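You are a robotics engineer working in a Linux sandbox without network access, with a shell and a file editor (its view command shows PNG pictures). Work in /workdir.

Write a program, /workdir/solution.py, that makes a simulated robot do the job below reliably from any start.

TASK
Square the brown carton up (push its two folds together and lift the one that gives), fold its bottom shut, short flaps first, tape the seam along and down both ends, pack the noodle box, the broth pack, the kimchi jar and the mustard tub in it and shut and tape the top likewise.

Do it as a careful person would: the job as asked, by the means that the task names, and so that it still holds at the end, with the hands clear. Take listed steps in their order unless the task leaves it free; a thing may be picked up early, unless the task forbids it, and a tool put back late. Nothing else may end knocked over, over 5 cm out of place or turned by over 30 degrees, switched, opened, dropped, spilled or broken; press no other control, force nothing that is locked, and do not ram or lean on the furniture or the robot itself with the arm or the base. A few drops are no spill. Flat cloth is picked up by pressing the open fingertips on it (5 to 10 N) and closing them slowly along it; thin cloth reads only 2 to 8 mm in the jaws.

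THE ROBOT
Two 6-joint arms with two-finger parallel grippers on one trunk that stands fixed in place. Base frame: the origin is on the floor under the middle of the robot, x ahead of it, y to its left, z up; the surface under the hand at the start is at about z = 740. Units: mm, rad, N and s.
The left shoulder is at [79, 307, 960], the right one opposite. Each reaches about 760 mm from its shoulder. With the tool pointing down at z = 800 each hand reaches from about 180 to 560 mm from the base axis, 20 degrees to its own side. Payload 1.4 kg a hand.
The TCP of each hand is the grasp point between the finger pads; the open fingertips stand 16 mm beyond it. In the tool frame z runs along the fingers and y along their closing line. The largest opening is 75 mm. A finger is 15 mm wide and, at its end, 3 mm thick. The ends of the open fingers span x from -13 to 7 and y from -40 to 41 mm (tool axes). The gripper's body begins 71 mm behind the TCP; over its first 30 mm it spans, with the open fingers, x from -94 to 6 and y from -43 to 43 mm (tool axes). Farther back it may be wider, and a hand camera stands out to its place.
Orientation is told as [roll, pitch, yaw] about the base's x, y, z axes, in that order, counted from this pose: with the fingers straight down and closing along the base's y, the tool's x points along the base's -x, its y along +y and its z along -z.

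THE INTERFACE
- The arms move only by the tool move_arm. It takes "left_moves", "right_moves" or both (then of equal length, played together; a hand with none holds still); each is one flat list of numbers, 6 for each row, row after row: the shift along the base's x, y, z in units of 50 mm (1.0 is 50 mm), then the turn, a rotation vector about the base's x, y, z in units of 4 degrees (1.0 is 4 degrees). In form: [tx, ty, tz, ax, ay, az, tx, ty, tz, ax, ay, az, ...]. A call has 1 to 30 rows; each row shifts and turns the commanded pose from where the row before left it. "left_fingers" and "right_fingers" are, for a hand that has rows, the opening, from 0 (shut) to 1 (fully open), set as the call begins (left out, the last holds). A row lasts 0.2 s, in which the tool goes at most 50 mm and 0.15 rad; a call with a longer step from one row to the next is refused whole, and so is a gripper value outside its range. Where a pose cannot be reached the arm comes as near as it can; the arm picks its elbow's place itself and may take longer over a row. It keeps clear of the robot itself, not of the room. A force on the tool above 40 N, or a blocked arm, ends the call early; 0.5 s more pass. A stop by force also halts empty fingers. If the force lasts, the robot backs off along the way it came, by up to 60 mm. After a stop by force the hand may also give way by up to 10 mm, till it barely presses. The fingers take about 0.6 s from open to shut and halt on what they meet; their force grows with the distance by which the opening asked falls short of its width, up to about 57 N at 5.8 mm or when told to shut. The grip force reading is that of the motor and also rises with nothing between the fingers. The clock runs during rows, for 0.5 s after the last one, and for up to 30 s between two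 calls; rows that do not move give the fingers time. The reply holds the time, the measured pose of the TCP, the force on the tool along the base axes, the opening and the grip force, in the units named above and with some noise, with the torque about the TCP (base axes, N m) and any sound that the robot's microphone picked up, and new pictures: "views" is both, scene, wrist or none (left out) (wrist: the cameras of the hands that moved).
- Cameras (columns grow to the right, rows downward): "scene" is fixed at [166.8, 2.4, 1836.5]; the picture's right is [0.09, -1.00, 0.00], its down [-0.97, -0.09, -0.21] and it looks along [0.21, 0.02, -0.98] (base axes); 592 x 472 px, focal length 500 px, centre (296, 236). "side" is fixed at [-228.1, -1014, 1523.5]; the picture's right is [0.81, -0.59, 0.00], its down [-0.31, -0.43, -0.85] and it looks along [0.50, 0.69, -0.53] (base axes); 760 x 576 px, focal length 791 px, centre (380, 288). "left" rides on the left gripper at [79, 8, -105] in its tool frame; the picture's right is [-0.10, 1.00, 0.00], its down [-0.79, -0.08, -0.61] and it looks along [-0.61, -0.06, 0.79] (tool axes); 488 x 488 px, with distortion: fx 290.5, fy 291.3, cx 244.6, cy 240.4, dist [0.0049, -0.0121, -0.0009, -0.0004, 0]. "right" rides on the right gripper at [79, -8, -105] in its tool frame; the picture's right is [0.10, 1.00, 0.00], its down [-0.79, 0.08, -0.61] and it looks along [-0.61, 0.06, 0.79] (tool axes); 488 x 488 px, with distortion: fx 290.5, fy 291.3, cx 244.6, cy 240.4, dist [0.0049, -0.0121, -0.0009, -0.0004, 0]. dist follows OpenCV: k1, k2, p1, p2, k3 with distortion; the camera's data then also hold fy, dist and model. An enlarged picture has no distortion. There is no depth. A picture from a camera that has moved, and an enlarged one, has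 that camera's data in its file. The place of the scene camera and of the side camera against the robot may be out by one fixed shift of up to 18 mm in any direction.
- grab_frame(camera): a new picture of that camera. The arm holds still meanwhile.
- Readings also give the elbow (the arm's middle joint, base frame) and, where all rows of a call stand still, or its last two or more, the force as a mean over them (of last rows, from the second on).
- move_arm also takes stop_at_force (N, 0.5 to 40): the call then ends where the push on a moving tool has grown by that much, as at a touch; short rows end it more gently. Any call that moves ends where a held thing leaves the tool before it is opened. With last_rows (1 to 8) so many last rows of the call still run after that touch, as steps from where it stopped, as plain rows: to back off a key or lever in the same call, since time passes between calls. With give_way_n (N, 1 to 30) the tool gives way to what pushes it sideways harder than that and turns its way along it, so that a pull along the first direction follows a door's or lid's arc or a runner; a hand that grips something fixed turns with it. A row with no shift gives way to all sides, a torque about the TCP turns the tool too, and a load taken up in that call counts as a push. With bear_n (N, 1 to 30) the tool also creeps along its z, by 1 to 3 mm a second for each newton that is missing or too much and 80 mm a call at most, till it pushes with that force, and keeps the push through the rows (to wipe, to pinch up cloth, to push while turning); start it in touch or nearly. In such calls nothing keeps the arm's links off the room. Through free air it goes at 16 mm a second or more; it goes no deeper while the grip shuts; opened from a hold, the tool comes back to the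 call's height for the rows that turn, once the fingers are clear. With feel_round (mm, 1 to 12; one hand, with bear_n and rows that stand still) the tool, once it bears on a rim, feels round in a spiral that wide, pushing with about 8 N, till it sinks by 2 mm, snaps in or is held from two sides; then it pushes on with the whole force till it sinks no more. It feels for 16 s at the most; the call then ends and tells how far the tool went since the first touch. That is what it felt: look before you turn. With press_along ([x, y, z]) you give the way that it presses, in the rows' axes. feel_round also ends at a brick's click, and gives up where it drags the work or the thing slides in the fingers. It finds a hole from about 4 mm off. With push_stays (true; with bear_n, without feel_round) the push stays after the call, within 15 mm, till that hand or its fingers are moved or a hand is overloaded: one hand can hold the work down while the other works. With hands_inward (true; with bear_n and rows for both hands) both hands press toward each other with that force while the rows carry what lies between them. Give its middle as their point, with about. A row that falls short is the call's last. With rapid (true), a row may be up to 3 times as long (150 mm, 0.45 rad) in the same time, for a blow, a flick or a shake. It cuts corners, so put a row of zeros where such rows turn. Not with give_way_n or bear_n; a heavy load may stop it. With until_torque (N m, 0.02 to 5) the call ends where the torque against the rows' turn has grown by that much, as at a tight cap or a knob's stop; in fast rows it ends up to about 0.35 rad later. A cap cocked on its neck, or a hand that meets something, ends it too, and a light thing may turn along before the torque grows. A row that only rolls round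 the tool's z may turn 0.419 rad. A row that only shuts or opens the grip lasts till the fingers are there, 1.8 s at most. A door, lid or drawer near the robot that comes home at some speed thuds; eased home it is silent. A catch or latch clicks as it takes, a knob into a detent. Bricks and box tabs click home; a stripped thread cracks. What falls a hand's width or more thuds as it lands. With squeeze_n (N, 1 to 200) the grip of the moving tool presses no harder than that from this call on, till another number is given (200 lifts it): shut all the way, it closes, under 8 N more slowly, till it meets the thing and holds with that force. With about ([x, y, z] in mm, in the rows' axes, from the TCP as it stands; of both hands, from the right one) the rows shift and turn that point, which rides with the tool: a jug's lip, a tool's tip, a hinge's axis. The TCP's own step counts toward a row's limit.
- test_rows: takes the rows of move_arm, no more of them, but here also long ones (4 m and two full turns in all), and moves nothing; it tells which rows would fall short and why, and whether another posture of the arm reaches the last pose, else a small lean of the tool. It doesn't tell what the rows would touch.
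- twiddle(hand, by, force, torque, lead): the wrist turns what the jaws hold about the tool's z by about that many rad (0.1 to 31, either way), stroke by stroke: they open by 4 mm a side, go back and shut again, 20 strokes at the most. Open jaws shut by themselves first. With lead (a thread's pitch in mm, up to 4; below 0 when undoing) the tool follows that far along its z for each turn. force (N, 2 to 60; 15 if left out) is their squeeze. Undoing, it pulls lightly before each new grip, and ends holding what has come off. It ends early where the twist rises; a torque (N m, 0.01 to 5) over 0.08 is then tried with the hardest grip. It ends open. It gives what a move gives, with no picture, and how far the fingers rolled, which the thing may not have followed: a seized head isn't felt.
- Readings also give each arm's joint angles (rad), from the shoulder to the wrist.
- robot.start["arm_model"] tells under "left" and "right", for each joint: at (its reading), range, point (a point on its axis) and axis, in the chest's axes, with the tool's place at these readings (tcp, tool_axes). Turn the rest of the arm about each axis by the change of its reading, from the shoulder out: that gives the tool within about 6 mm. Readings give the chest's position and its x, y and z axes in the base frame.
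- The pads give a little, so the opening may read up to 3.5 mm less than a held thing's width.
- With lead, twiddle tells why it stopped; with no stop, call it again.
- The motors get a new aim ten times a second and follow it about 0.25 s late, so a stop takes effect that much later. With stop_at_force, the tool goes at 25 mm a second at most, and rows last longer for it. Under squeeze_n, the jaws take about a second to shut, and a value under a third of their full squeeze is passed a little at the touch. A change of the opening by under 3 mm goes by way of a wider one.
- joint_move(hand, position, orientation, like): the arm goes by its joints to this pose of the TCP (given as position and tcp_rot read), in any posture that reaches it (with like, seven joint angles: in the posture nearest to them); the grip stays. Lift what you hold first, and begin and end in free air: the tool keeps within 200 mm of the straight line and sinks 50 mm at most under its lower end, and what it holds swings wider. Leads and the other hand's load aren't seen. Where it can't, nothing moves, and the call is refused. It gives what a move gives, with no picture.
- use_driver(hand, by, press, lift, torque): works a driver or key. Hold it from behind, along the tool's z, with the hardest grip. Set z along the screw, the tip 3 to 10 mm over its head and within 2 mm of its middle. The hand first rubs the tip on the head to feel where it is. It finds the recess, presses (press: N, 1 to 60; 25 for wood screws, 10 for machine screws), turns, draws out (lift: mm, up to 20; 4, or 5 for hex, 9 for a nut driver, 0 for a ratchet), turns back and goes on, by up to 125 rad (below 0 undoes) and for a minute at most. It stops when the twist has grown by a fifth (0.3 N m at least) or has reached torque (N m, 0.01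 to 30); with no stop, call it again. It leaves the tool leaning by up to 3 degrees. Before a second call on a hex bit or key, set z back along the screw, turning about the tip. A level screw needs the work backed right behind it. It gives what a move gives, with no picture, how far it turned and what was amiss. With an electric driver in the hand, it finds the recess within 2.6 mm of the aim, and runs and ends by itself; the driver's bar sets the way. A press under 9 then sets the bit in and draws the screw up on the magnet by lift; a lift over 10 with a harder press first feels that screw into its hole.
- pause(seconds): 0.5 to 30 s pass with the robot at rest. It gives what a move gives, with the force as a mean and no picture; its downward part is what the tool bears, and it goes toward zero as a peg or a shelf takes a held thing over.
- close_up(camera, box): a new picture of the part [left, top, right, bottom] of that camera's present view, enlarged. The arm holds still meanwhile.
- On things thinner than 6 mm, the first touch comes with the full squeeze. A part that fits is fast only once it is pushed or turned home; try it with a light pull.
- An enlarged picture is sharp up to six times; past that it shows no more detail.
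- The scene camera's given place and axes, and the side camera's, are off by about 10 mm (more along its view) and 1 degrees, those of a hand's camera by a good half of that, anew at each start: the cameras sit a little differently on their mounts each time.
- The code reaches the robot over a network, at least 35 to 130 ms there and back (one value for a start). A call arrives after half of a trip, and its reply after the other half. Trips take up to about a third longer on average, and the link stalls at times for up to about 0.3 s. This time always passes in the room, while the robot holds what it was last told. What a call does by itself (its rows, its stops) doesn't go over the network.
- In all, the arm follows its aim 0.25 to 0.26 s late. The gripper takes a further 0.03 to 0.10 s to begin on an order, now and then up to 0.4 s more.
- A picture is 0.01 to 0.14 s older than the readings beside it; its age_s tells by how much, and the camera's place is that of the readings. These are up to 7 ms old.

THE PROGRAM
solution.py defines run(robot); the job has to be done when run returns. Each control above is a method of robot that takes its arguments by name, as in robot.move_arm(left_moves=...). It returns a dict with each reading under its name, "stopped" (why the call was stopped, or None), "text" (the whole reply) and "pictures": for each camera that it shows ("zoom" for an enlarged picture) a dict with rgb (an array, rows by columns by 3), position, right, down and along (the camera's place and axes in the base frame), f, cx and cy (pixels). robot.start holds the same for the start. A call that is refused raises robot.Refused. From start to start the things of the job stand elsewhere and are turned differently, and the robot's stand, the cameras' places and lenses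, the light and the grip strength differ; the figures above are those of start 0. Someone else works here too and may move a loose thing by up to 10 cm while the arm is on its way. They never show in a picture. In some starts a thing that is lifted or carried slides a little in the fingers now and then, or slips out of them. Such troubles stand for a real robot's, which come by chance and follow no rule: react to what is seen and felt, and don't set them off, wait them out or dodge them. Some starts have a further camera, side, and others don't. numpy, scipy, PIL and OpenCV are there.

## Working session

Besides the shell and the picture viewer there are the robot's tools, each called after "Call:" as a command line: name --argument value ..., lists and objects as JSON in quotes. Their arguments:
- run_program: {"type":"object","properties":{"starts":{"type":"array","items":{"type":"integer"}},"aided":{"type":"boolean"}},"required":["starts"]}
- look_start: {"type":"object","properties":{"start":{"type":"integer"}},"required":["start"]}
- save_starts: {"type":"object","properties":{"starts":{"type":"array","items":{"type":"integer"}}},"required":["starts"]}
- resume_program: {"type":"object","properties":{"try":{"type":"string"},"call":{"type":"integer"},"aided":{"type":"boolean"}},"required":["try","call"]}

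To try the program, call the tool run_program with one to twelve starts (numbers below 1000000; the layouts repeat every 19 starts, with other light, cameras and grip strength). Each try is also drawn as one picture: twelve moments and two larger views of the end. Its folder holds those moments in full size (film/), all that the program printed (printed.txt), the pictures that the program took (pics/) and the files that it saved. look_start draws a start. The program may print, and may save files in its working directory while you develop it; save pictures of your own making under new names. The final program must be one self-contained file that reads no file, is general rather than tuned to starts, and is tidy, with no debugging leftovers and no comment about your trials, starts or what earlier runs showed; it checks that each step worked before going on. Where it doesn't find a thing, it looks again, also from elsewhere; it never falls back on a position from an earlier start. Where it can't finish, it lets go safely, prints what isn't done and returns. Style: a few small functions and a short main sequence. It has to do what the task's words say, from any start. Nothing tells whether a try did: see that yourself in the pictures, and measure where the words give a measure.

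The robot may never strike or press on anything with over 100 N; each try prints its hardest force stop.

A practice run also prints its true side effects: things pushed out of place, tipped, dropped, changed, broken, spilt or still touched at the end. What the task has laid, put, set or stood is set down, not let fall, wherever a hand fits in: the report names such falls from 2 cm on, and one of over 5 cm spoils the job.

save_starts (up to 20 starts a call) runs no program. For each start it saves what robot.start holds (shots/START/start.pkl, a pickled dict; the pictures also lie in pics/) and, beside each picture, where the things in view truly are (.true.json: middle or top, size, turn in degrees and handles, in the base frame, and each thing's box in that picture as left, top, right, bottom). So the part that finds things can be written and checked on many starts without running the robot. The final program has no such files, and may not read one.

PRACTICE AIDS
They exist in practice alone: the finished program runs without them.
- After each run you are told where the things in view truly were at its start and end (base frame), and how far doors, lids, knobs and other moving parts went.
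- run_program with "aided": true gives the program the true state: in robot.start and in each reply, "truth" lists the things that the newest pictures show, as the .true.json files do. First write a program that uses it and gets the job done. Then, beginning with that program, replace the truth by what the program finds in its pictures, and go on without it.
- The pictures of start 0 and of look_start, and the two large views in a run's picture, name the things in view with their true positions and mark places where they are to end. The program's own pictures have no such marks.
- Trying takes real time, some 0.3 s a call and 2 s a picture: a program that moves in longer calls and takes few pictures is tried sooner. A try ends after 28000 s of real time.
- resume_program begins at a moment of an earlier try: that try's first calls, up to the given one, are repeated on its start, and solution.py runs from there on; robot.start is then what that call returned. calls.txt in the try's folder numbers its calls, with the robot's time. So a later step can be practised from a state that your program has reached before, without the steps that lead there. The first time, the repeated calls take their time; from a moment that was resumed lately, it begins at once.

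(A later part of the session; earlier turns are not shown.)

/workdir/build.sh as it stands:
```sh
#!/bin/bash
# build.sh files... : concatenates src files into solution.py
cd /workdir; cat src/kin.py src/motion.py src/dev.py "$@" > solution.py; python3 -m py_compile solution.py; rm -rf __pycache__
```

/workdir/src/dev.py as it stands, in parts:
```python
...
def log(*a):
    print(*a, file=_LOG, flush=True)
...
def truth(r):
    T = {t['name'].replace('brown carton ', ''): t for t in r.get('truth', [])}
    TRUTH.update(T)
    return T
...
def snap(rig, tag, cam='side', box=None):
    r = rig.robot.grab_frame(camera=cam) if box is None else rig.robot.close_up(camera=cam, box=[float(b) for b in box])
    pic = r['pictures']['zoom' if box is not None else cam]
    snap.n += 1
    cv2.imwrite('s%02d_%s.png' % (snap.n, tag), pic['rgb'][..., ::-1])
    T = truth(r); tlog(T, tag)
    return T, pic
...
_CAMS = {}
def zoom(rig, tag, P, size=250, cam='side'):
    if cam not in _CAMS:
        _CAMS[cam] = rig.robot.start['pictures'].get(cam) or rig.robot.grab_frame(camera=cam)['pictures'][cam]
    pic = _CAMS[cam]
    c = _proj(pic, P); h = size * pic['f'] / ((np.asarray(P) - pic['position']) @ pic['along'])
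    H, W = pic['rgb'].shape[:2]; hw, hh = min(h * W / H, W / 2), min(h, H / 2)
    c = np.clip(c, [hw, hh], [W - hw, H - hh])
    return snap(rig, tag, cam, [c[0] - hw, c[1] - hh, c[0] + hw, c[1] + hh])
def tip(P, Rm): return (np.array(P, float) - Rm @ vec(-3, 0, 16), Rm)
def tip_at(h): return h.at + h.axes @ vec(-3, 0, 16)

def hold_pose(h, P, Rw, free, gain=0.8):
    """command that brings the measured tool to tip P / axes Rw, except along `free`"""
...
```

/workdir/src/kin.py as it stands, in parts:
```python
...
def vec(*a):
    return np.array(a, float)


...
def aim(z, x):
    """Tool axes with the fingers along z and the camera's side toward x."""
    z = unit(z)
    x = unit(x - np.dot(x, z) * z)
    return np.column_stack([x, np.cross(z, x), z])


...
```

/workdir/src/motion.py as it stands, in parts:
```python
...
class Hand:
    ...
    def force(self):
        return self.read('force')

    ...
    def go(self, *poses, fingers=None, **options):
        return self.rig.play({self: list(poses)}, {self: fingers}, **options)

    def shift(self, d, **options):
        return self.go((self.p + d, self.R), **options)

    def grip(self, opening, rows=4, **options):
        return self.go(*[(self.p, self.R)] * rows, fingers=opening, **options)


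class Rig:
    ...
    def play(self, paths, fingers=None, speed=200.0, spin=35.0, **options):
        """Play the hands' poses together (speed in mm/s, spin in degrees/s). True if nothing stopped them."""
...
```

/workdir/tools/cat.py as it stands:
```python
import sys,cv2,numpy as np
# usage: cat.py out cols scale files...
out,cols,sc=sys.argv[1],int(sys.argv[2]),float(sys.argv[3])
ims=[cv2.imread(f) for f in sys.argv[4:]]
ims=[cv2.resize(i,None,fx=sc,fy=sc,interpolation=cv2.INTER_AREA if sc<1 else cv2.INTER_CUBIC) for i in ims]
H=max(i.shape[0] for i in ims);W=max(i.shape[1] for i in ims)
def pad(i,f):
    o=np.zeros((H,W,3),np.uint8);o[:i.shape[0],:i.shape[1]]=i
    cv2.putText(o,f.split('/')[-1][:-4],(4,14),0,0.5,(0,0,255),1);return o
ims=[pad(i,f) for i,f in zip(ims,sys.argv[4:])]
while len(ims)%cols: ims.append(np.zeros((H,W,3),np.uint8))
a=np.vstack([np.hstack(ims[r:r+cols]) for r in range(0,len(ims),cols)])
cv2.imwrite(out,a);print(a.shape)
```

View /workdir/view/a.png

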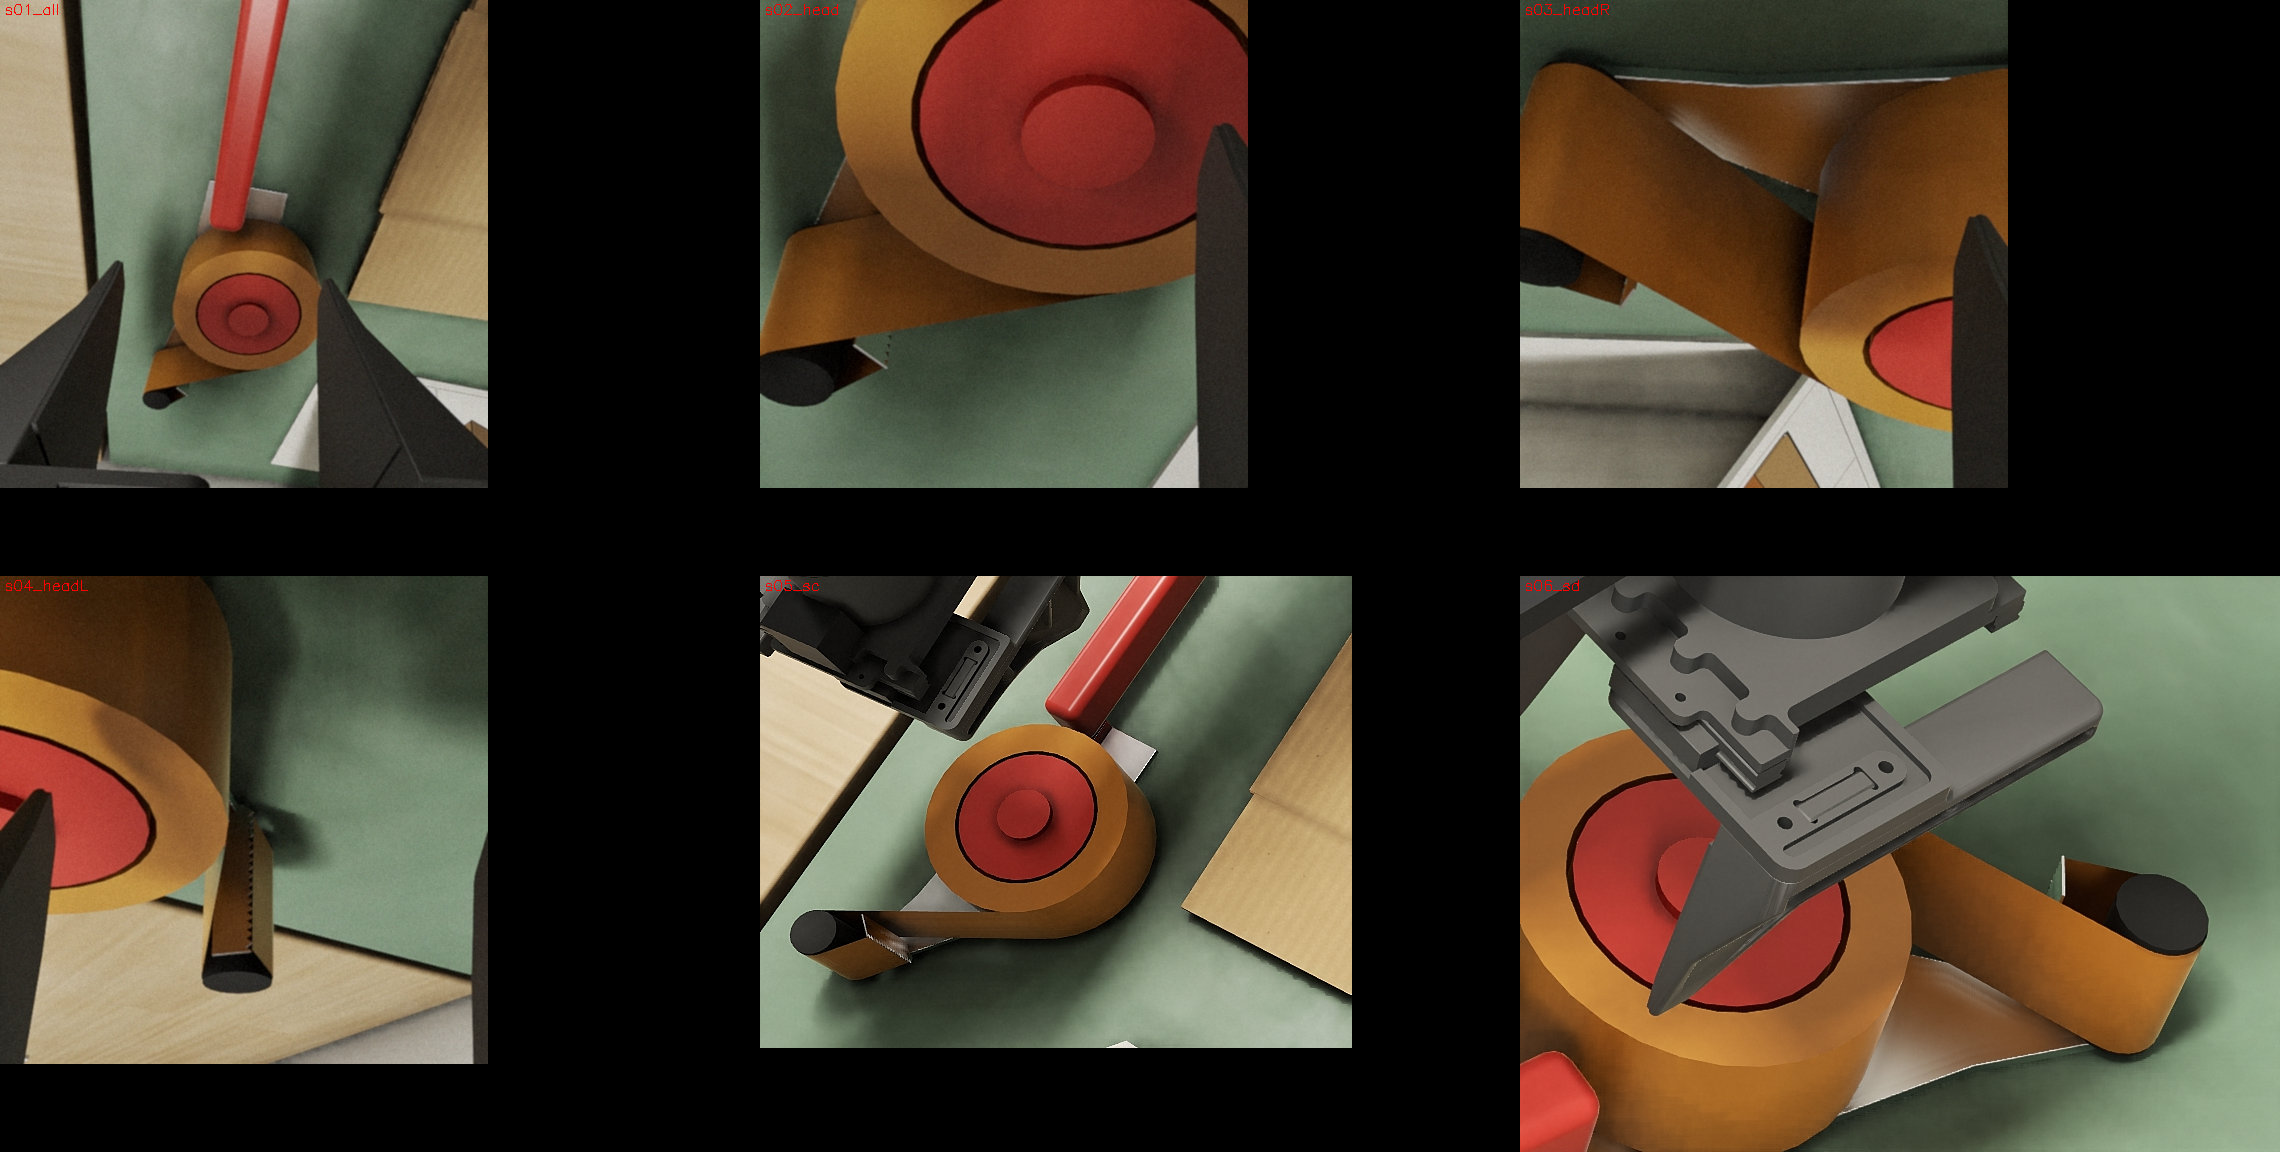

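```bash
cd /workdir && cat > tools/top.py <<'E'
import pickle,sys,numpy as np,cv2
def top(pic,z,x0,x1,y0,y1,s):
    xs=np.arange(x0,x1,1/s); ys=np.arange(y1,y0,-1/s)
    A,B=np.meshgrid(xs,ys); P=np.dstack([A,B,A*0+z])-pic['position']
    w=P@pic['along']; im=cv2.remap(pic['rgb'],(pic['cx']+pic['f']*(P@pic['right'])/w).astype('f4'),(pic['cy']+pic['f']*(P@pic['down'])/w).astype('f4'),1)
    im=(255*(im/255.)**0.7).astype('u1')
    for x in range(x0,x1,20): cv2.line(im,(int((x-x0)*s),0),(int((x-x0)*s),2000),(0,120,255),1); cv2.putText(im,str(x),(int((x-x0)*s),12),0,.35,(255,255,255))
    for y in range(y1,y0,-20): cv2.line(im,(0,int((y1-y)*s)),(3000,int((y1-y)*s)),(0,120,255),1); cv2.putText(im,str(y),(0,int((y1-y)*s)),0,.35,(255,255,255))
    return im
if __name__=='__main__':
    a=sys.argv; cv2.imwrite('view/a.png',top(pickle.load(open(a[1],'rb')),*map(int,a[2:7]),float(a[7]))[...,::-1])
E
python3 tools/top.py runs/006_start6/gun.pkl 793 320 680 -480 -300 3.2
```

```text
(no output)
```

View /workdir/view/a.png

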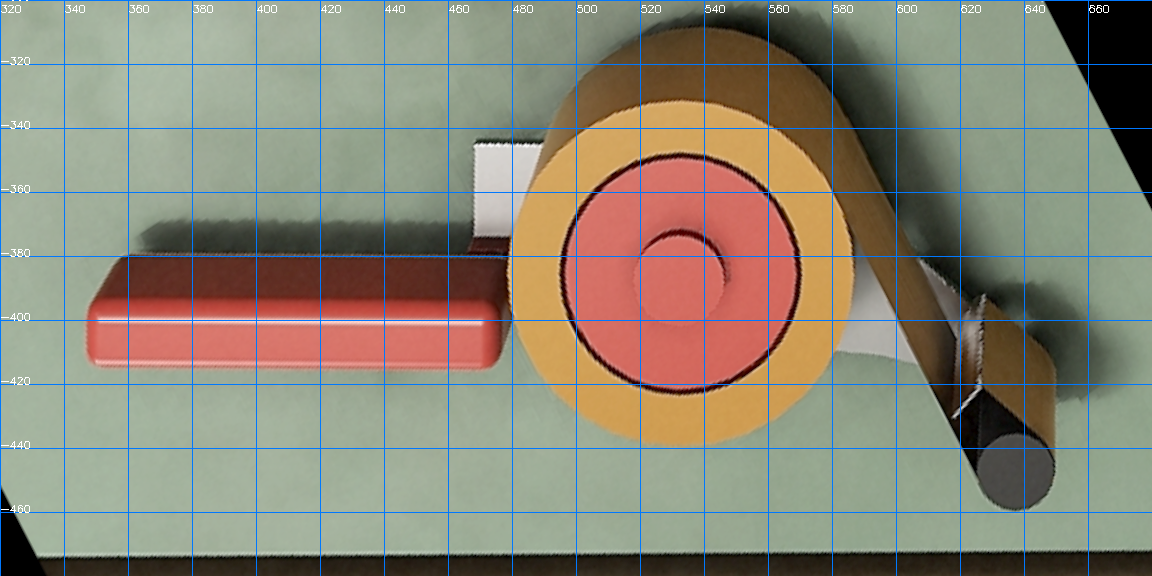

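```bash
cd /workdir
cat >> src/dev.py <<'E'
def tipzoom(rig, tag, h, half=45):
    pic = rig.robot.start['pictures'].get(h.side)
    c = (244 - (8 if h.side == 'left' else -8), 262)
    return snap(rig, tag, h.side, [c[0] - half, c[1] - half, c[0] + half, c[1] + half])
def wz(rig, tag, cam, P, size):
    _CAMS[cam] = rig.robot.grab_frame(camera=cam)['pictures'][cam]
    T, pic = zoom(rig, tag, P, size, cam)
    pickle.dump(pic, open(tag + '.pkl', 'wb'))
    return T
E
cat > exp/e8.py <<'E'
def run(robot):
    rig = Rig(robot); L, R = rig.left, rig.right
    wz(rig, 'L', 'left', tip_at(L), 22)
    wz(rig, 'R', 'right', tip_at(R), 22)
E
./build.sh exp/e8.py
```

```text
(no output)
```

Call:
resume_program --try "017_start6" --call 58

```text
start 6: the program ran to its end; ended at 51 s after 4 calls; force stops 0; side effects: carton is still touched; carton right is still touched; carton back is still touched; carton left is still touched; picture: runs/021_start6/film.png
truly, at the start (base frame, mm): brown carton middle [396.0, -35.0, 742.0], turned -90.0 degrees; noodle box middle [411.0, 259.0, 757.0], turned -8.0 degrees; brown carton inside top [346.0, -35.0, 818.0], turned -90.0 degrees; broth pack middle [429.0, 158.0, 772.0], turned -113.0 degrees; kimchi jar middle [604.0, 205.0, 770.0], turned -64.0 degrees; mustard tub middle [568.0, 332.0, 760.0], turned -113.0 degrees; brown carton front bottom flap middle [302.0, -35.0, 742.0], turned to 0.0 degrees (shut 90.0, open 0.0); brown carton left bottom flap middle [306.0, 0.0, 748.0], turned to 0.0 degrees (shut 90.0, open 0.0); brown carton back bottom flap middle [301.0, -185.0, 751.0], turned to 0.0 degrees (shut 90.0, open 0.0); brown carton left wall middle [396.0, 0.0, 748.0], turned to 2.0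 degrees (shut 90.0, open 0.0); brown carton right bottom flap middle [305.0, -220.0, 744.0], turned to -0.0 degrees (shut 90.0, open 0.0); brown carton back wall middle [395.0, -185.0, 751.0], turned to 178.0 degrees (shut 90.0, open 0.0); splash pan middle [375.0, 410.0, 749.0], turned -78.0 degrees; brown carton right wall middle [395.0, -221.0, 744.0], turned to 2.0 degrees (shut 90.0, open 0.0); brown carton left top flap middle [486.0, -1.0, 748.0], turned to 0.0 degrees (shut 90.0, open 0.0); brown carton front top flap middle [490.0, -36.0, 742.0], turned to 0.0 degrees (shut 90.0, open 0.0)
truly, at the end (base frame, mm): brown carton middle [396.0, -40.0, 742.0], turned -90.0 degrees; noodle box middle [411.0, 259.0, 757.0], turned -8.0 degrees; brown carton inside top [346.0, -40.0, 819.0], turned -90.0 degrees; broth pack middle [430.0, 158.0, 772.0], turned -113.0 degrees; kimchi jar middle [604.0, 205.0, 770.0], turned -64.0 degrees; mustard tub middle [568.0, 332.0, 760.0], turned -113.0 degrees; brown carton left wall middle [396.0, -5.0, 752.0], turned to 4.6 degrees (shut 90.0, open 0.0); brown carton right wall middle [395.0, -225.0, 748.0], turned to 4.6 degrees (shut 90.0, open 0.0); brown carton left bottom flap middle [306.0, -5.0, 752.0], turned to 0.0 degrees (shut 90.0, open 0.0); brown carton right bottom flap middle [305.0, -225.0, 748.0], turned to -0.0 degrees (shut 90.0, open 0.0); brown carton back wall middle [395.0, -190.0, 758.0], turned to 175.5 degrees (shut 90.0, open 0.0); brown carton left top flap middle [486.0, -5.0, 752.0], turned to 0.0 degrees (shut 90.0, open 0.0); brown carton front bottom flap middle [302.0, -40.0, 742.0], turned to 0.1 degrees (shut 90.0, open 0.0); brown carton back bottom flap middle [302.0, -189.0,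 758.0], turned to 0.0 degrees (shut 90.0, open 0.0); red tape gun middle [490.0, -385.0, 769.0], turned -1.0 degrees; brown carton back top flap middle [489.0, -190.0, 758.0], turned to 0.0 degrees (shut 90.0, open 0.0)
truly, parts that move: brown carton front bottom flap turns from 90 (shut) to 0 (open) degrees: 0 at the start, 0 to 0.1 on the way, 0.1 at the end; brown carton left bottom flap turns from 90 (shut) to 0 (open) degrees: 0 at the start, 0 to 0 on the way, 0 at the end; brown carton back bottom flap turns from 90 (shut) to 0 (open) degrees: 0 at the start, 0 to 0 on the way, 0 at the end; brown carton left wall turns from 90 (shut) to 0 (open) degrees: 2 at the start, 2 to 4.6 on the way, 4.6 at the end; brown carton right bottom flap turns from 90 (shut) to 0 (open) degrees: -0 at the start, -0 to -0 on the way, -0 at the end; brown carton back wall turns from 90 (shut) to 0 (open) degrees: 178 at the start, 175.5 to 178 on the way, 175.5 at the end; brown carton right wall turns from 90 (shut) to 0 (open) degrees: 2 at the start, 2 to 4.6 on the way, 4.6 at the end; brown carton left top flap turns from 90 (shut) to 0 (open) degrees: 0 at the start, 0 to 0 on the way, 0 at the end
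```

Call:
resume_program --try "017_start6" --call 22

```text
start 6: the program ran to its end; ended at 22 s after 4 calls; force stops 0; side effects: carton is still touched; carton right is still touched; carton left is still touched; picture: runs/022_start6/film.png
truly, at the start (base frame, mm): brown carton middle [396.0, -35.0, 742.0], turned -90.0 degrees; noodle box middle [411.0, 259.0, 757.0], turned -8.0 degrees; brown carton inside top [346.0, -35.0, 818.0], turned -90.0 degrees; broth pack middle [429.0, 158.0, 772.0], turned -113.0 degrees; kimchi jar middle [604.0, 205.0, 770.0], turned -64.0 degrees; mustard tub middle [568.0, 332.0, 760.0], turned -113.0 degrees; brown carton front bottom flap middle [302.0, -35.0, 742.0], turned to 0.0 degrees (shut 90.0, open 0.0); brown carton left bottom flap middle [306.0, 0.0, 748.0], turned to 0.0 degrees (shut 90.0, open 0.0); brown carton back bottom flap middle [301.0, -185.0, 751.0], turned to 0.0 degrees (shut 90.0, open 0.0); brown carton left wall middle [396.0, 0.0, 748.0], turned to 2.0 degrees (shut 90.0, open 0.0); brown carton right bottom flap middle [305.0, -220.0, 744.0], turned to -0.0 degrees (shut 90.0, open 0.0); brown carton back wall middle [395.0, -185.0, 751.0], turned to 178.0 degrees (shut 90.0, open 0.0); splash pan middle [375.0, 410.0, 749.0], turned -78.0 degrees; brown carton right wall middle [395.0, -221.0, 744.0], turned to 2.0 degrees (shut 90.0, open 0.0); brown carton left top flap middle [486.0, -1.0, 748.0], turned to 0.0 degrees (shut 90.0, open 0.0); brown carton front top flap middle [490.0, -36.0, 742.0], turned to 0.0 degrees (shut 90.0, open 0.0)
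truly, at the end (base frame, mm): brown carton middle [397.0, -41.0, 744.0], turned -90.0 degrees; noodle box middle [411.0, 259.0, 757.0], turned -8.0 degrees; brown carton inside top [348.0, -39.0, 821.0], turned -90.0 degrees; broth pack middle [430.0, 158.0, 772.0], turned -113.0 degrees; kimchi jar middle [604.0, 205.0, 770.0], turned -64.0 degrees; mustard tub middle [568.0, 332.0, 760.0], turned -113.0 degrees; brown carton left wall middle [397.0, -6.0, 750.0], turned to 2.1 degrees (shut 90.0, open 0.0); brown carton right wall middle [397.0, -226.0, 751.0], turned to 2.1 degrees (shut 90.0, open 0.0); brown carton left bottom flap middle [307.0, -6.0, 750.0], turned to 0.0 degrees (shut 90.0, open 0.0); brown carton right bottom flap middle [307.0, -226.0, 751.0], turned to -0.0 degrees (shut 90.0, open 0.0); brown carton back wall middle [397.0, -191.0, 756.0], turned to 178.0 degrees (shut 90.0, open 0.0); brown carton right top flap middle [487.0, -226.0, 751.0], turned to -0.0 degrees (shut 90.0, open 0.0); brown carton left top flap middle [487.0, -6.0, 750.0], turned to 0.0 degrees (shut 90.0, open 0.0); brown carton front bottom flap middle [304.0, -41.0, 744.0], turned to 0.1 degrees (shut 90.0, open 0.0); brown carton back bottom flap middle [303.0, -190.0, 756.0], turned to 0.0 degrees (shut 90.0, open 0.0); red tape gun middle [490.0, -385.0, 769.0], turned -1.0 degrees
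truly, parts that move: brown carton front bottom flap turns from 90 (shut) to 0 (open) degrees: 0 at the start, 0 to 0.1 on the way, 0.1 at the end; brown carton left bottom flap turns from 90 (shut) to 0 (open) degrees: 0 at the start, 0 to 0 on the way, 0 at the end; brown carton back bottom flap turns from 90 (shut) to 0 (open) degrees: 0 at the start, 0 to 0 on the way, 0 at the end; brown carton left wall turns from 90 (shut) to 0 (open) degrees: 2 at the start, 2 to 2.1 on the way, 2.1 at the end; brown carton right bottom flap turns from 90 (shut) to 0 (open) degrees: -0 at the start, -0 to -0 on the way, -0 at the end; brown carton back wall turns from 90 (shut) to 0 (open) degrees: 178 at the start, 178 to 178 on the way, 178 at the end; brown carton right wall turns from 90 (shut) to 0 (open) degrees: 2 at the start, 2 to 2.1 on the way, 2.1 at the end; brown carton left top flap turns from 90 (shut) to 0 (open) degrees: 0 at the start, 0 to 0 on the way, 0 at the end
```

```bash
cd /workdir && python3 tools/cat.py view/a.png 4 0.7 $(ls -d runs/* | tail -2 | head -1)/s0*.png $(ls -d runs/* | tail -1)/s0*.png
```

```text
(342, 1368, 3)
```

View /workdir/view/a.png

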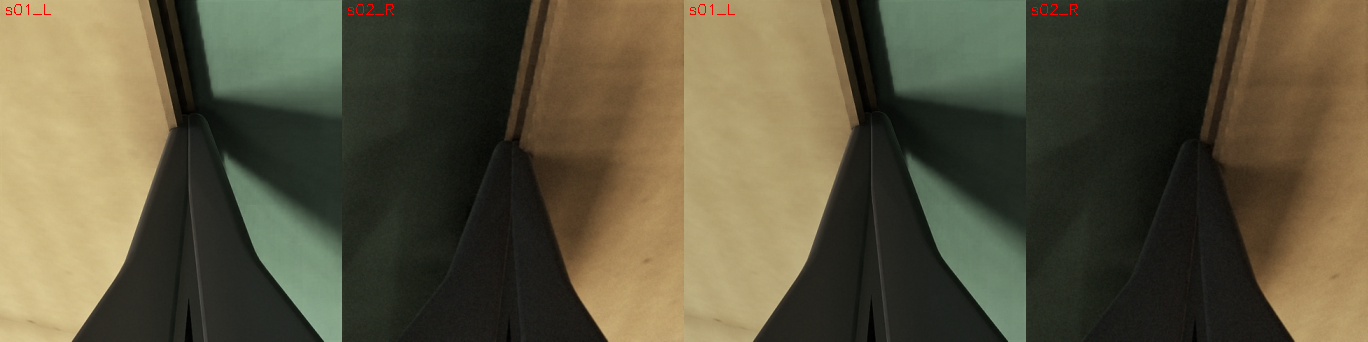

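```bash
cd /workdir && cat > exp/e5.py <<'E'
def touch(h, n=5):
    h.shift(-40 * Z, speed=15, stop_at_force=4)
    for _ in range(8):
        if h.force[2] > n: break
        h.shift(-1.5 * Z)
    return tip_at(h)[2]
def run(robot):
    global TRACE
    TRACE = lambda *a: None
    rig = Rig(robot); L, R = rig.left, rig.right
    x = 392.
    yl = 75
    rig.play({L: [tip((x, 88, 900), aim((0.3, -0.38, -0.85), -X))], R: [tip((x, -312, 900), aim((0.3, 0.38, -0.85), -X))]}, {L: 0, R: 0})
    trials = [(.38, .38, h, 14) for h in (7, 8.5, 10, 11.5, 13)] + [(.38, .1, h, 14) for h in (7, 10, 12)] + [(.38, .38, h, 22) for h in (5.5, 7, 8.5, 11.5)] + [(.2, .38, h, 14) for h in (8.5, 10)]
    z0 = {}
    for tl, tr, hr, N in trials:
        RL = aim((0.3, -tl, -0.85), -X)
        RR = aim((0.3, tr, -0.85), -X)
        PL, PR = vec(x, yl + 9, 760), vec(x, yl - 370 - 10, 765)
        rig.play({L: [tip(PL, RL)], R: [tip(PR, RR)]}, speed=80)
        for h in (L, R): z0[h] = touch(h)
        fz = L.force[2], R.force[2]
        want = {h: (tip_at(h) + (hr * Z if h is R else 0), Rw) for h, Rw in ((L, RL), (R, RR))}
        R.go(tip(want[R][0], RR)); R.go(hold_pose(R, *want[R], 0 * Y))
        up = 0
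        for k in range(30):
            f = -R.force[1]
            paths = {}
            if f > N - 1 or up: up += 4
            if up > 16: break
            for h, s in ((L, -1), (R, 1)):
                P, Rw = want[h]
                p, Rn = hold_pose(h, P + (up if h is R else 0) * Z, Rw, Y)
                step = (4 if f < N else 1) if h is R else np.clip(tip_at(L)[1] - (yl - 3), 0, 4)
                paths[h] = [(p + s * step * Y, Rn)]
            if not rig.play(paths, speed=40): break
        a = [truth(robot.grab_frame(camera='scene'))['back wall']['now']]
        robot.pause(seconds=3)
        T = truth(robot.grab_frame(camera='scene'))
        log((tl, tr, hr, N), 'angle', 180 - np.array(a + [T['back wall']['now']]), T['brown carton']['centre'], 'k', k, 'F', np.round(L.force), np.round(R.force), 'z0', np.array(list(z0.values())), np.round(fz))
        rig.play({L: [(L.p, L.R)], R: [(R.p - 16 * Z, R.R)]})
        rig.play({L: [tip(tip_at(L) + 8 * Y + 4 * Z, RL)], R: [tip(tip_at(R) - 10 * Y + 4 * Z, RR)]}, speed=50)
        rig.play({L: [(L.p + 20 * Z, RL)], R: [(R.p + 20 * Z, RR)]})
        yl = truth(robot.grab_frame(camera='scene'))['brown carton']['centre'][1] + 110
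E
./build.sh exp/e5.py
```

```text
(no output)
```

Call:
run_program --starts '[6]' --aided true

```text
start 6: the program ran to its end; ended at 494 s after 481 calls; force stops 13, the hardest at 48 N; side effects: none; picture: runs/023_start6/film.png
truly, at the start (base frame, mm): brown carton middle [396.0, -35.0, 742.0], turned -90.0 degrees; noodle box middle [411.0, 259.0, 757.0], turned -8.0 degrees; brown carton inside top [346.0, -35.0, 818.0], turned -90.0 degrees; broth pack middle [429.0, 158.0, 772.0], turned -113.0 degrees; kimchi jar middle [604.0, 205.0, 770.0], turned -64.0 degrees; mustard tub middle [568.0, 332.0, 760.0], turned -113.0 degrees; brown carton front bottom flap middle [302.0, -35.0, 742.0], turned to 0.0 degrees (shut 90.0, open 0.0); brown carton left bottom flap middle [306.0, 0.0, 748.0], turned to 0.0 degrees (shut 90.0, open 0.0); brown carton back bottom flap middle [301.0, -185.0, 751.0], turned to 0.0 degrees (shut 90.0, open 0.0); brown carton left wall middle [396.0, 0.0, 748.0], turned to 2.0 degrees (shut 90.0, open 0.0); brown carton right bottom flap middle [305.0, -220.0, 744.0], turned to -0.0 degrees (shut 90.0, open 0.0); brown carton back wall middle [395.0, -185.0, 751.0], turned to 178.0 degrees (shut 90.0, open 0.0); splash pan middle [375.0, 410.0, 749.0], turned -78.0 degrees; brown carton right wall middle [395.0, -221.0, 744.0], turned to 2.0 degrees (shut 90.0, open 0.0); brown carton left top flap middle [486.0, -1.0, 748.0], turned to 0.0 degrees (shut 90.0, open 0.0); brown carton front top flap middle [490.0, -36.0, 742.0], turned to 0.0 degrees (shut 90.0, open 0.0)
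truly, at the end (base frame, mm): brown carton middle [407.0, 141.0, 742.0], turned -92.0 degrees; noodle box middle [452.0, 314.0, 757.0], turned -2.0 degrees; brown carton inside top [358.0, 143.0, 818.0], turned -92.0 degrees; broth pack middle [446.0, 270.0, 772.0], turned 178.0 degrees; kimchi jar middle [604.0, 205.0, 770.0], turned -64.0 degrees; mustard tub middle [568.0, 332.0, 760.0], turned -113.0 degrees; brown carton left wall middle [409.0, 176.0, 748.0], turned to 2.0 degrees (shut 90.0, open 0.0); brown carton left bottom flap middle [319.0, 179.0, 748.0], turned to 0.0 degrees (shut 90.0, open 0.0); brown carton right wall middle [401.0, -44.0, 744.0], turned to 2.0 degrees (shut 90.0, open 0.0); brown carton front bottom flap middle [314.0, 144.0, 742.0], turned to 0.1 degrees (shut 90.0, open 0.0); brown carton right bottom flap middle [311.0, -41.0, 744.0], turned to 0.1 degrees (shut 90.0, open 0.0); brown carton back wall middle [402.0, -9.0, 751.0], turned to 178.0 degrees (shut 90.0, open 0.0); brown carton left top flap middle [498.0, 173.0, 748.0], turned to 0.0 degrees (shut 90.0, open 0.0); brown carton right top flap middle [491.0, -47.0, 744.0], turned to 0.0 degrees (shut 90.0, open 0.0); brown carton back bottom flap middle [309.0, -5.0, 751.0], turned to 0.1 degrees (shut 90.0, open 0.0); brown carton front top flap middle [501.0, 138.0, 742.0], turned to 0.2 degrees (shut 90.0, open 0.0)
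truly, parts that move: brown carton front bottom flap turns from 90 (shut) to 0 (open) degrees: 0 at the start, 0 to 0.1 on the way, 0.1 at the end; brown carton left bottom flap turns from 90 (shut) to 0 (open) degrees: 0 at the start, 0 to 0 on the way, 0 at the end; brown carton back bottom flap turns from 90 (shut) to 0 (open) degrees: 0 at the start, 0 to 0.1 on the way, 0.1 at the end; brown carton left wall turns from 90 (shut) to 0 (open) degrees: 2 at the start, 2 to 7.8 on the way, 2 at the end; brown carton right bottom flap turns from 90 (shut) to 0 (open) degrees: -0 at the start, -0 to 0.1 on the way, 0.1 at the end; brown carton back wall turns from 90 (shut) to 0 (open) degrees: 178 at the start, 172.2 to 178 on the way, 178 at the end; brown carton right wall turns from 90 (shut) to 0 (open) degrees: 2 at the start, 2 to 7.8 on the way, 2 at the end; brown carton left top flap turns from 90 (shut) to 0 (open) degrees: 0 at the start, 0 to 0 on the way, 0 at the end
```

```bash
cd /workdir && cat $(ls -d runs/* | tail -1)/log.txt | cut -c1-190
```

```text
(0.38, 0.38, 7, 14) angle [2. 2.] [399.0, -40.0, 742.0] k 7 F [ 1. -1.  2.] [ 1. -0.  0.] z0 [738.1 745.5] [-0.  8.]
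(0.38, 0.38, 8.5, 14) angle [7.8 7.8] [400.0, -38.0, 742.0] k 23 F [-1. 11. 10.] [  2. -14.  -1.] z0 [738.8 745.4] [1. 9.]
(0.38, 0.38, 10, 14) angle [2. 2.] [398.0, -33.0, 742.0] k 9 F [-1.  3.  6.] [-1.  0.  0.] z0 [738.5 745.5] [1. 7.]
(0.38, 0.38, 11.5, 14) angle [2. 2.] [398.0, -30.0, 743.0] k 10 F [-1.  3.  7.] [-0. -0.  1.] z0 [738.6 745.4] [1. 9.]
(0.38, 0.38, 13, 14) angle [2. 2.] [396.0, -47.0, 743.0] k 11 F [0. 3. 6.] [ 0. -0. -1.] z0 [738.8 745.6] [1. 8.]
(0.38, 0.1, 7, 14) angle [2. 2.] [399.0, -25.0, 742.0] k 21 F [-0.  3.  6.] [ 0. -1.  1.] z0 [739.  742.8] [0. 8.]
(0.38, 0.1, 10, 14) angle [2. 2.] [404.0, 18.0, 742.0] k 29 F [-1.  3.  6.] [ 1. -0. -1.] z0 [738.6 742.3] [-1. 11.]
(0.38, 0.1, 12, 14) angle [2. 2.] [406.0, 61.0, 742.0] k 29 F [1. 0. 1.] [-0. -1.  1.] z0 [748.6 742. ] [-0.  8.]
(0.38, 0.38, 5.5, 22) angle [2. 2.] [406.0, 62.0, 742.0] k 10 F [-2.  3. 14.] [ 1. -1. -0.] z0 [738.9 744. ] [1. 7.]
(0.38, 0.38, 7, 22) angle [2. 2.] [406.0, 62.0, 742.0] k 13 F [-2.  3. 12.] [ 2.  0. -0.] z0 [739.  744.2] [1. 6.]
(0.38, 0.38, 8.5, 22) angle [2. 2.] [406.0, 67.0, 742.0] k 17 F [0. 3. 5.] [0. 0. 0.] z0 [739.3 743.8] [ 2. 10.]
(0.38, 0.38, 11.5, 22) angle [2. 2.] [403.0, 75.0, 742.0] k 18 F [-1.  5. 19.] [-0. -0. -1.] z0 [740.5 743.8] [ 3. 12.]
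(0.2, 0.38, 8.5, 14) angle [2. 2.] [405.0, 109.0, 745.0] k 24 F [-4. 11. 23.] [  1. -13.  -3.] z0 [744.9 745.5] [3. 6.]
(0.2, 0.38, 10, 14) angle [2. 2.] [408.0, 140.0, 746.0] k 25 F [-2. 12. 21.] [  0. -17.  -2.] z0 [744.7 745.9] [4. 6.]
```

```bash
cd /workdir
cat >> src/dev.py <<'E'
def sync(*hands):
    for h in hands: h.p, h.R = h.at, h.axes
def quiet():
    global TRACE
    TRACE = lambda *a: None
E
cat > exp/e5.py <<'E'
def run(robot):
    quiet()
    rig = Rig(robot); L, R = rig.left, rig.right
    x = 392.
    yl = 75
    rig.play({L: [tip((x, 88, 900), aim((0.3, -0.38, -0.85), -X))], R: [tip((x, -312, 900), aim((0.3, 0.38, -0.85), -X))]}, {L: 0, R: 0})
    RL = aim((0.3, -.38, -0.85), -X)
    L.go(tip(vec(x, yl + 8, 760), RL))
    z0 = {}
    for tr in (.38, .15):
        R.go(tip(vec(x, yl - 370 - 12, 765), aim((0.3, tr, -0.85), -X)))
        R.shift(-40 * Z, speed=15, stop_at_force=4)
        z0[tr] = tip_at(R)[2]
        R.shift(20 * Z); sync(R)
    L.shift(-40 * Z, speed=15, stop_at_force=4)
    L.grip(0, rows=10, bear_n=15, push_stays=True)
    log('z0', z0, tip_at(L), L.force)
    trials = [(.38, h, 14) for h in (5, 6.5, 8, 9.5, 11)] + [(.15, h, 14) for h in (4, 7, 9)] + [(.38, h, 20) for h in (3.5, 5, 6.5, 11)]
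    for tr, hr, N in trials:
        RR = aim((0.3, tr, -0.85), -X)
        P = vec(x, yl - 370 - 12, z0[tr] + hr)
        R.go(tip(P + 15 * Z, RR), tip(P, RR), speed=60)
        for _ in range(2): R.go(hold_pose(R, P, RR, 0 * Y))
        up = 0; ys = []
        for k in range(24):
            f = -R.force[1]
            if f > N - 1 or up:
                ys.append(tip_at(R)[1]); up += 8
            if up > 24 or tip_at(R)[1] > yl - 370 + 25: break
            p, Rn = hold_pose(R, P + up * Z, RR, Y)
            if not R.go((p + np.clip(N - f, 1, 5) * Y, Rn), speed=40): break
        T = truth(robot.grab_frame(camera='scene'))
        log((tr, hr, N), 'angle %.1f' % (180 - T['back wall']['now']), T['brown carton']['centre'], 'k', k, 'F', np.round(L.force), np.round(R.force), np.array(ys), tip_at(L), rig.last['stopped'])
        R.go((R.p - min(up, 24) * Z, R.R))
        R.go(tip(tip_at(R) - 12 * Y + 4 * Z, RR), speed=50)
        R.shift(20 * Z); sync(R)
        yl = truth(robot.grab_frame(camera='scene'))['brown carton']['centre'][1] + 110
        if yl > 90: break
E
./build.sh exp/e5.py
```

```text
(no output)
```

Call:
run_program --starts '[6]' --aided true

```text
start 6: the program ran to its end; ended at 252 s after 290 calls; force stops 0; side effects: carton is still touched; kit broth is still touched; picture: runs/024_start6/film.png
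truly, at the start (base frame, mm): brown carton middle [396.0, -35.0, 742.0], turned -90.0 degrees; noodle box middle [411.0, 259.0, 757.0], turned -8.0 degrees; brown carton inside top [346.0, -35.0, 818.0], turned -90.0 degrees; broth pack middle [429.0, 158.0, 772.0], turned -113.0 degrees; kimchi jar middle [604.0, 205.0, 770.0], turned -64.0 degrees; mustard tub middle [568.0, 332.0, 760.0], turned -113.0 degrees; brown carton front bottom flap middle [302.0, -35.0, 742.0], turned to 0.0 degrees (shut 90.0, open 0.0); brown carton left bottom flap middle [306.0, 0.0, 748.0], turned to 0.0 degrees (shut 90.0, open 0.0); brown carton back bottom flap middle [301.0, -185.0, 751.0], turned to 0.0 degrees (shut 90.0, open 0.0); brown carton left wall middle [396.0, 0.0, 748.0], turned to 2.0 degrees (shut 90.0, open 0.0); brown carton right bottom flap middle [305.0, -220.0, 744.0], turned to -0.0 degrees (shut 90.0, open 0.0); brown carton back wall middle [395.0, -185.0, 751.0], turned to 178.0 degrees (shut 90.0, open 0.0); splash pan middle [375.0, 410.0, 749.0], turned -78.0 degrees; brown carton right wall middle [395.0, -221.0, 744.0], turned to 2.0 degrees (shut 90.0, open 0.0); brown carton left top flap middle [486.0, -1.0, 748.0], turned to 0.0 degrees (shut 90.0, open 0.0); brown carton front top flap middle [490.0, -36.0, 742.0], turned to 0.0 degrees (shut 90.0, open 0.0)
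truly, at the end (base frame, mm): brown carton middle [397.0, -26.0, 743.0], turned -90.0 degrees; noodle box middle [411.0, 259.0, 757.0], turned -8.0 degrees; brown carton inside top [347.0, -26.0, 820.0], turned -90.0 degrees; broth pack middle [431.0, 160.0, 772.0], turned -112.0 degrees; kimchi jar middle [604.0, 205.0, 770.0], turned -64.0 degrees; mustard tub middle [568.0, 332.0, 760.0], turned -113.0 degrees; brown carton right wall middle [396.0, -211.0, 743.0], turned to 2.0 degrees (shut 90.0, open 0.0); brown carton left wall middle [397.0, 9.0, 750.0], turned to 2.0 degrees (shut 90.0, open 0.0); brown carton back wall middle [396.0, -176.0, 750.0], turned to 178.0 degrees (shut 90.0, open 0.0); brown carton left bottom flap middle [307.0, 10.0, 750.0], turned to 0.0 degrees (shut 90.0, open 0.0); brown carton right bottom flap middle [306.0, -210.0, 743.0], turned to 0.0 degrees (shut 90.0, open 0.0); brown carton right top flap middle [486.0, -211.0, 743.0], turned to 0.2 degrees (shut 90.0, open 0.0); brown carton left top flap middle [487.0, 9.0, 750.0], turned to 0.0 degrees (shut 90.0, open 0.0); brown carton back bottom flap middle [302.0, -175.0, 750.0], turned to 0.1 degrees (shut 90.0, open 0.0); brown carton front bottom flap middle [303.0, -25.0, 743.0], turned to 0.0 degrees (shut 90.0, open 0.0); brown carton back top flap middle [490.0, -176.0, 750.0], turned to 0.0 degrees (shut 90.0, open 0.0)
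truly, parts that move: brown carton front bottom flap turns from 90 (shut) to 0 (open) degrees: 0 at the start, 0 to 0 on the way, 0 at the end; brown carton left bottom flap turns from 90 (shut) to 0 (open) degrees: 0 at the start, 0 to 0 on the way, 0 at the end; brown carton back bottom flap turns from 90 (shut) to 0 (open) degrees: 0 at the start, 0 to 0.1 on the way, 0.1 at the end; brown carton left wall turns from 90 (shut) to 0 (open) degrees: 2 at the start, 2 to 10.9 on the way, 2 at the end; brown carton right bottom flap turns from 90 (shut) to 0 (open) degrees: -0 at the start, -0 to -0 on the way, 0 at the end; brown carton back wall turns from 90 (shut) to 0 (open) degrees: 178 at the start, 169.1 to 178 on the way, 178 at the end; brown carton right wall turns from 90 (shut) to 0 (open) degrees: 2 at the start, 2 to 10.9 on the way, 2 at the end; brown carton left top flap turns from 90 (shut) to 0 (open) degrees: 0 at the start, 0 to 0 on the way, 0 at the end
```

```bash
cd /workdir && cat $(ls -d runs/* | tail -1)/log.txt | cut -c1-220
```

```text
z0 {0.38: np.float64(746.0842588681219), 0.15: np.float64(744.0565675505768)} [390.1  83.2 737.6] [-2.5  6.7 14.8]
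(0.38, 5, 14) angle 2.0 [397.0, -29.0, 749.0] k 15 F [-4.  7. 14.] [  1. -12.  -1.] [-286.  -285.9 -285.7 -285.3] [390.1  83.4 737.7] None
(0.38, 6.5, 14) angle 2.0 [397.0, -29.0, 749.0] k 15 F [-4.  6. 14.] [  0. -14.   1.] [-285.9 -285.7 -284.9 -284.6] [390.2  83.5 737.6] None
(0.38, 8, 14) angle 10.9 [397.0, -29.0, 743.0] k 15 F [-7. 11. 19.] [  0. -13.   0.] [-285.7 -285.5 -284.7 -283. ] [390.6  83.6 737.5] None
(0.38, 9.5, 14) angle 2.0 [396.0, -28.0, 750.0] k 16 F [-6. 11. 20.] [  1. -13.  -1.] [-285.5 -285.4 -284.5 -284.3] [390.8  83.9 737.5] None
(0.38, 11, 14) angle 2.0 [395.0, -29.0, 744.0] k 8 F [-2.  6. 12.] [1. 1. 0.] [] [390.6  83.8 737.7] None
(0.15, 4, 14) angle 2.0 [396.0, -28.0, 750.0] k 15 F [-5.  9. 16.] [  1. -12.  -0.] [-284.6 -284.6 -283.9 -283.5] [390.6  83.8 737.3] None
(0.15, 7, 14) angle 2.0 [396.0, -28.0, 750.0] k 18 F [-6. 10. 20.] [ -0. -14.   0.] [-283.7 -283.8 -283.1 -282.9] [390.8  83.8 737.2] None
(0.15, 9, 14) angle 2.0 [396.0, -28.0, 750.0] k 16 F [-1.  6. 13.] [ -0. -14.  -1.] [-284.  -283.4 -283.1 -282.2] [390.7  84.1 737.7] None
(0.38, 3.5, 20) angle 2.0 [398.0, -27.0, 750.0] k 21 F [-2.  7. 15.] [  0. -20.   2.] [-282.6 -282.1 -282.  -281. ] [390.6  84.7 737.4] None
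(0.38, 5, 20) angle 2.0 [397.0, -27.0, 750.0] k 21 F [-4.  8. 14.] [  0. -21.   0.] [-282.1 -282.  -281.3 -280.9] [390.7  84.9 737.5] None
(0.38, 6.5, 20) angle 10.4 [397.0, -26.0, 743.0] k 16 F [-2.  6. 11.] [  0. -18.   2.] [-281.5 -281.7 -280.6 -279.1] [391.   86.4 737.9] None
(0.38, 11, 20) angle 2.0 [397.0, -26.0, 743.0] k 8 F [-4.  8. 14.] [-0. -1. -0.] [] [391.1  86.2 737.8] None
```

```bash
cd /workdir
cat > exp/e5.py <<'E'
def run(robot):
    quiet()
    rig = Rig(robot); L, R = rig.left, rig.right
    x = 392.
    yl = 75
    RR = aim((0.3, .38, -0.85), -X)
    rig.play({L: [tip((x, 88, 900), aim((0.3, -0.38, -0.85), -X))], R: [tip((x, -312, 900), RR)]}, {L: 0, R: 0})
    R.go(tip(vec(x, yl - 370 - 12, 765), RR))
    R.shift(-40 * Z, speed=15, stop_at_force=4)
    z0 = tip_at(R)[2]
    R.shift(20 * Z); sync(R)
    for tl, wl in ((.38, 4), (.38, 8), (.38, 12), (.25, 7), (.25, 13)):
      RL = aim((0.3, -tl, -0.85), -X)
      L.go(tip(vec(x, yl + 3 + wl / 2, 765), RL), fingers=wl / 75)
      L.shift(-40 * Z, speed=15, stop_at_force=4)
      L.grip(None, rows=10, bear_n=15, push_stays=True)
      log('left', tl, wl, L.width, tip_at(L), L.force)
      for hr, N in ((5.5, 16), (9.5, 16), (7.5, 11)):
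        P = vec(x, yl - 370 - 10, z0 + hr)
        R.go(tip(P + 15 * Z, RR), tip(P, RR), speed=60)
        for _ in range(2): R.go(hold_pose(R, P, RR, 0 * Y))
        up = 0; ys = []
        for k in range(24):
            f = -R.force[1]
            if f > N - 1 or up:
                ys.append(tip_at(R)[1]); up += 8
            if up > 24 or tip_at(R)[1] > yl - 370 + 25: break
            p, Rn = hold_pose(R, P + up * Z, RR, Y)
            if not R.go((p + np.clip((N - f) * 0.8, 1, 8) * Y, Rn), speed=40): break
        T = truth(robot.grab_frame(camera='scene'))
        log('  ', (hr, N), 'angle %.1f' % (180 - T['back wall']['now']), T['brown carton']['centre'], 'k', k, 'F', np.round(L.force), np.round(R.force), np.array(ys), L.width, rig.last['stopped'])
        R.go((R.p - min(up, 24) * Z, R.R))
        R.go(tip(tip_at(R) - 12 * Y + 4 * Z, RR), speed=50)
        R.shift(20 * Z); sync(R)
        yl = truth(robot.grab_frame(camera='scene'))['brown carton']['centre'][1] + 110
      L.shift(-15 * Y + 2 * Z, speed=30) if yl > 76 else None
      L.shift(25 * Z + 3 * Y); sync(L)
      yl = truth(robot.grab_frame(camera='scene'))['brown carton']['centre'][1] + 110
      if yl > 95: break
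E
./build.sh exp/e5.py
```

```text
(no output)
```

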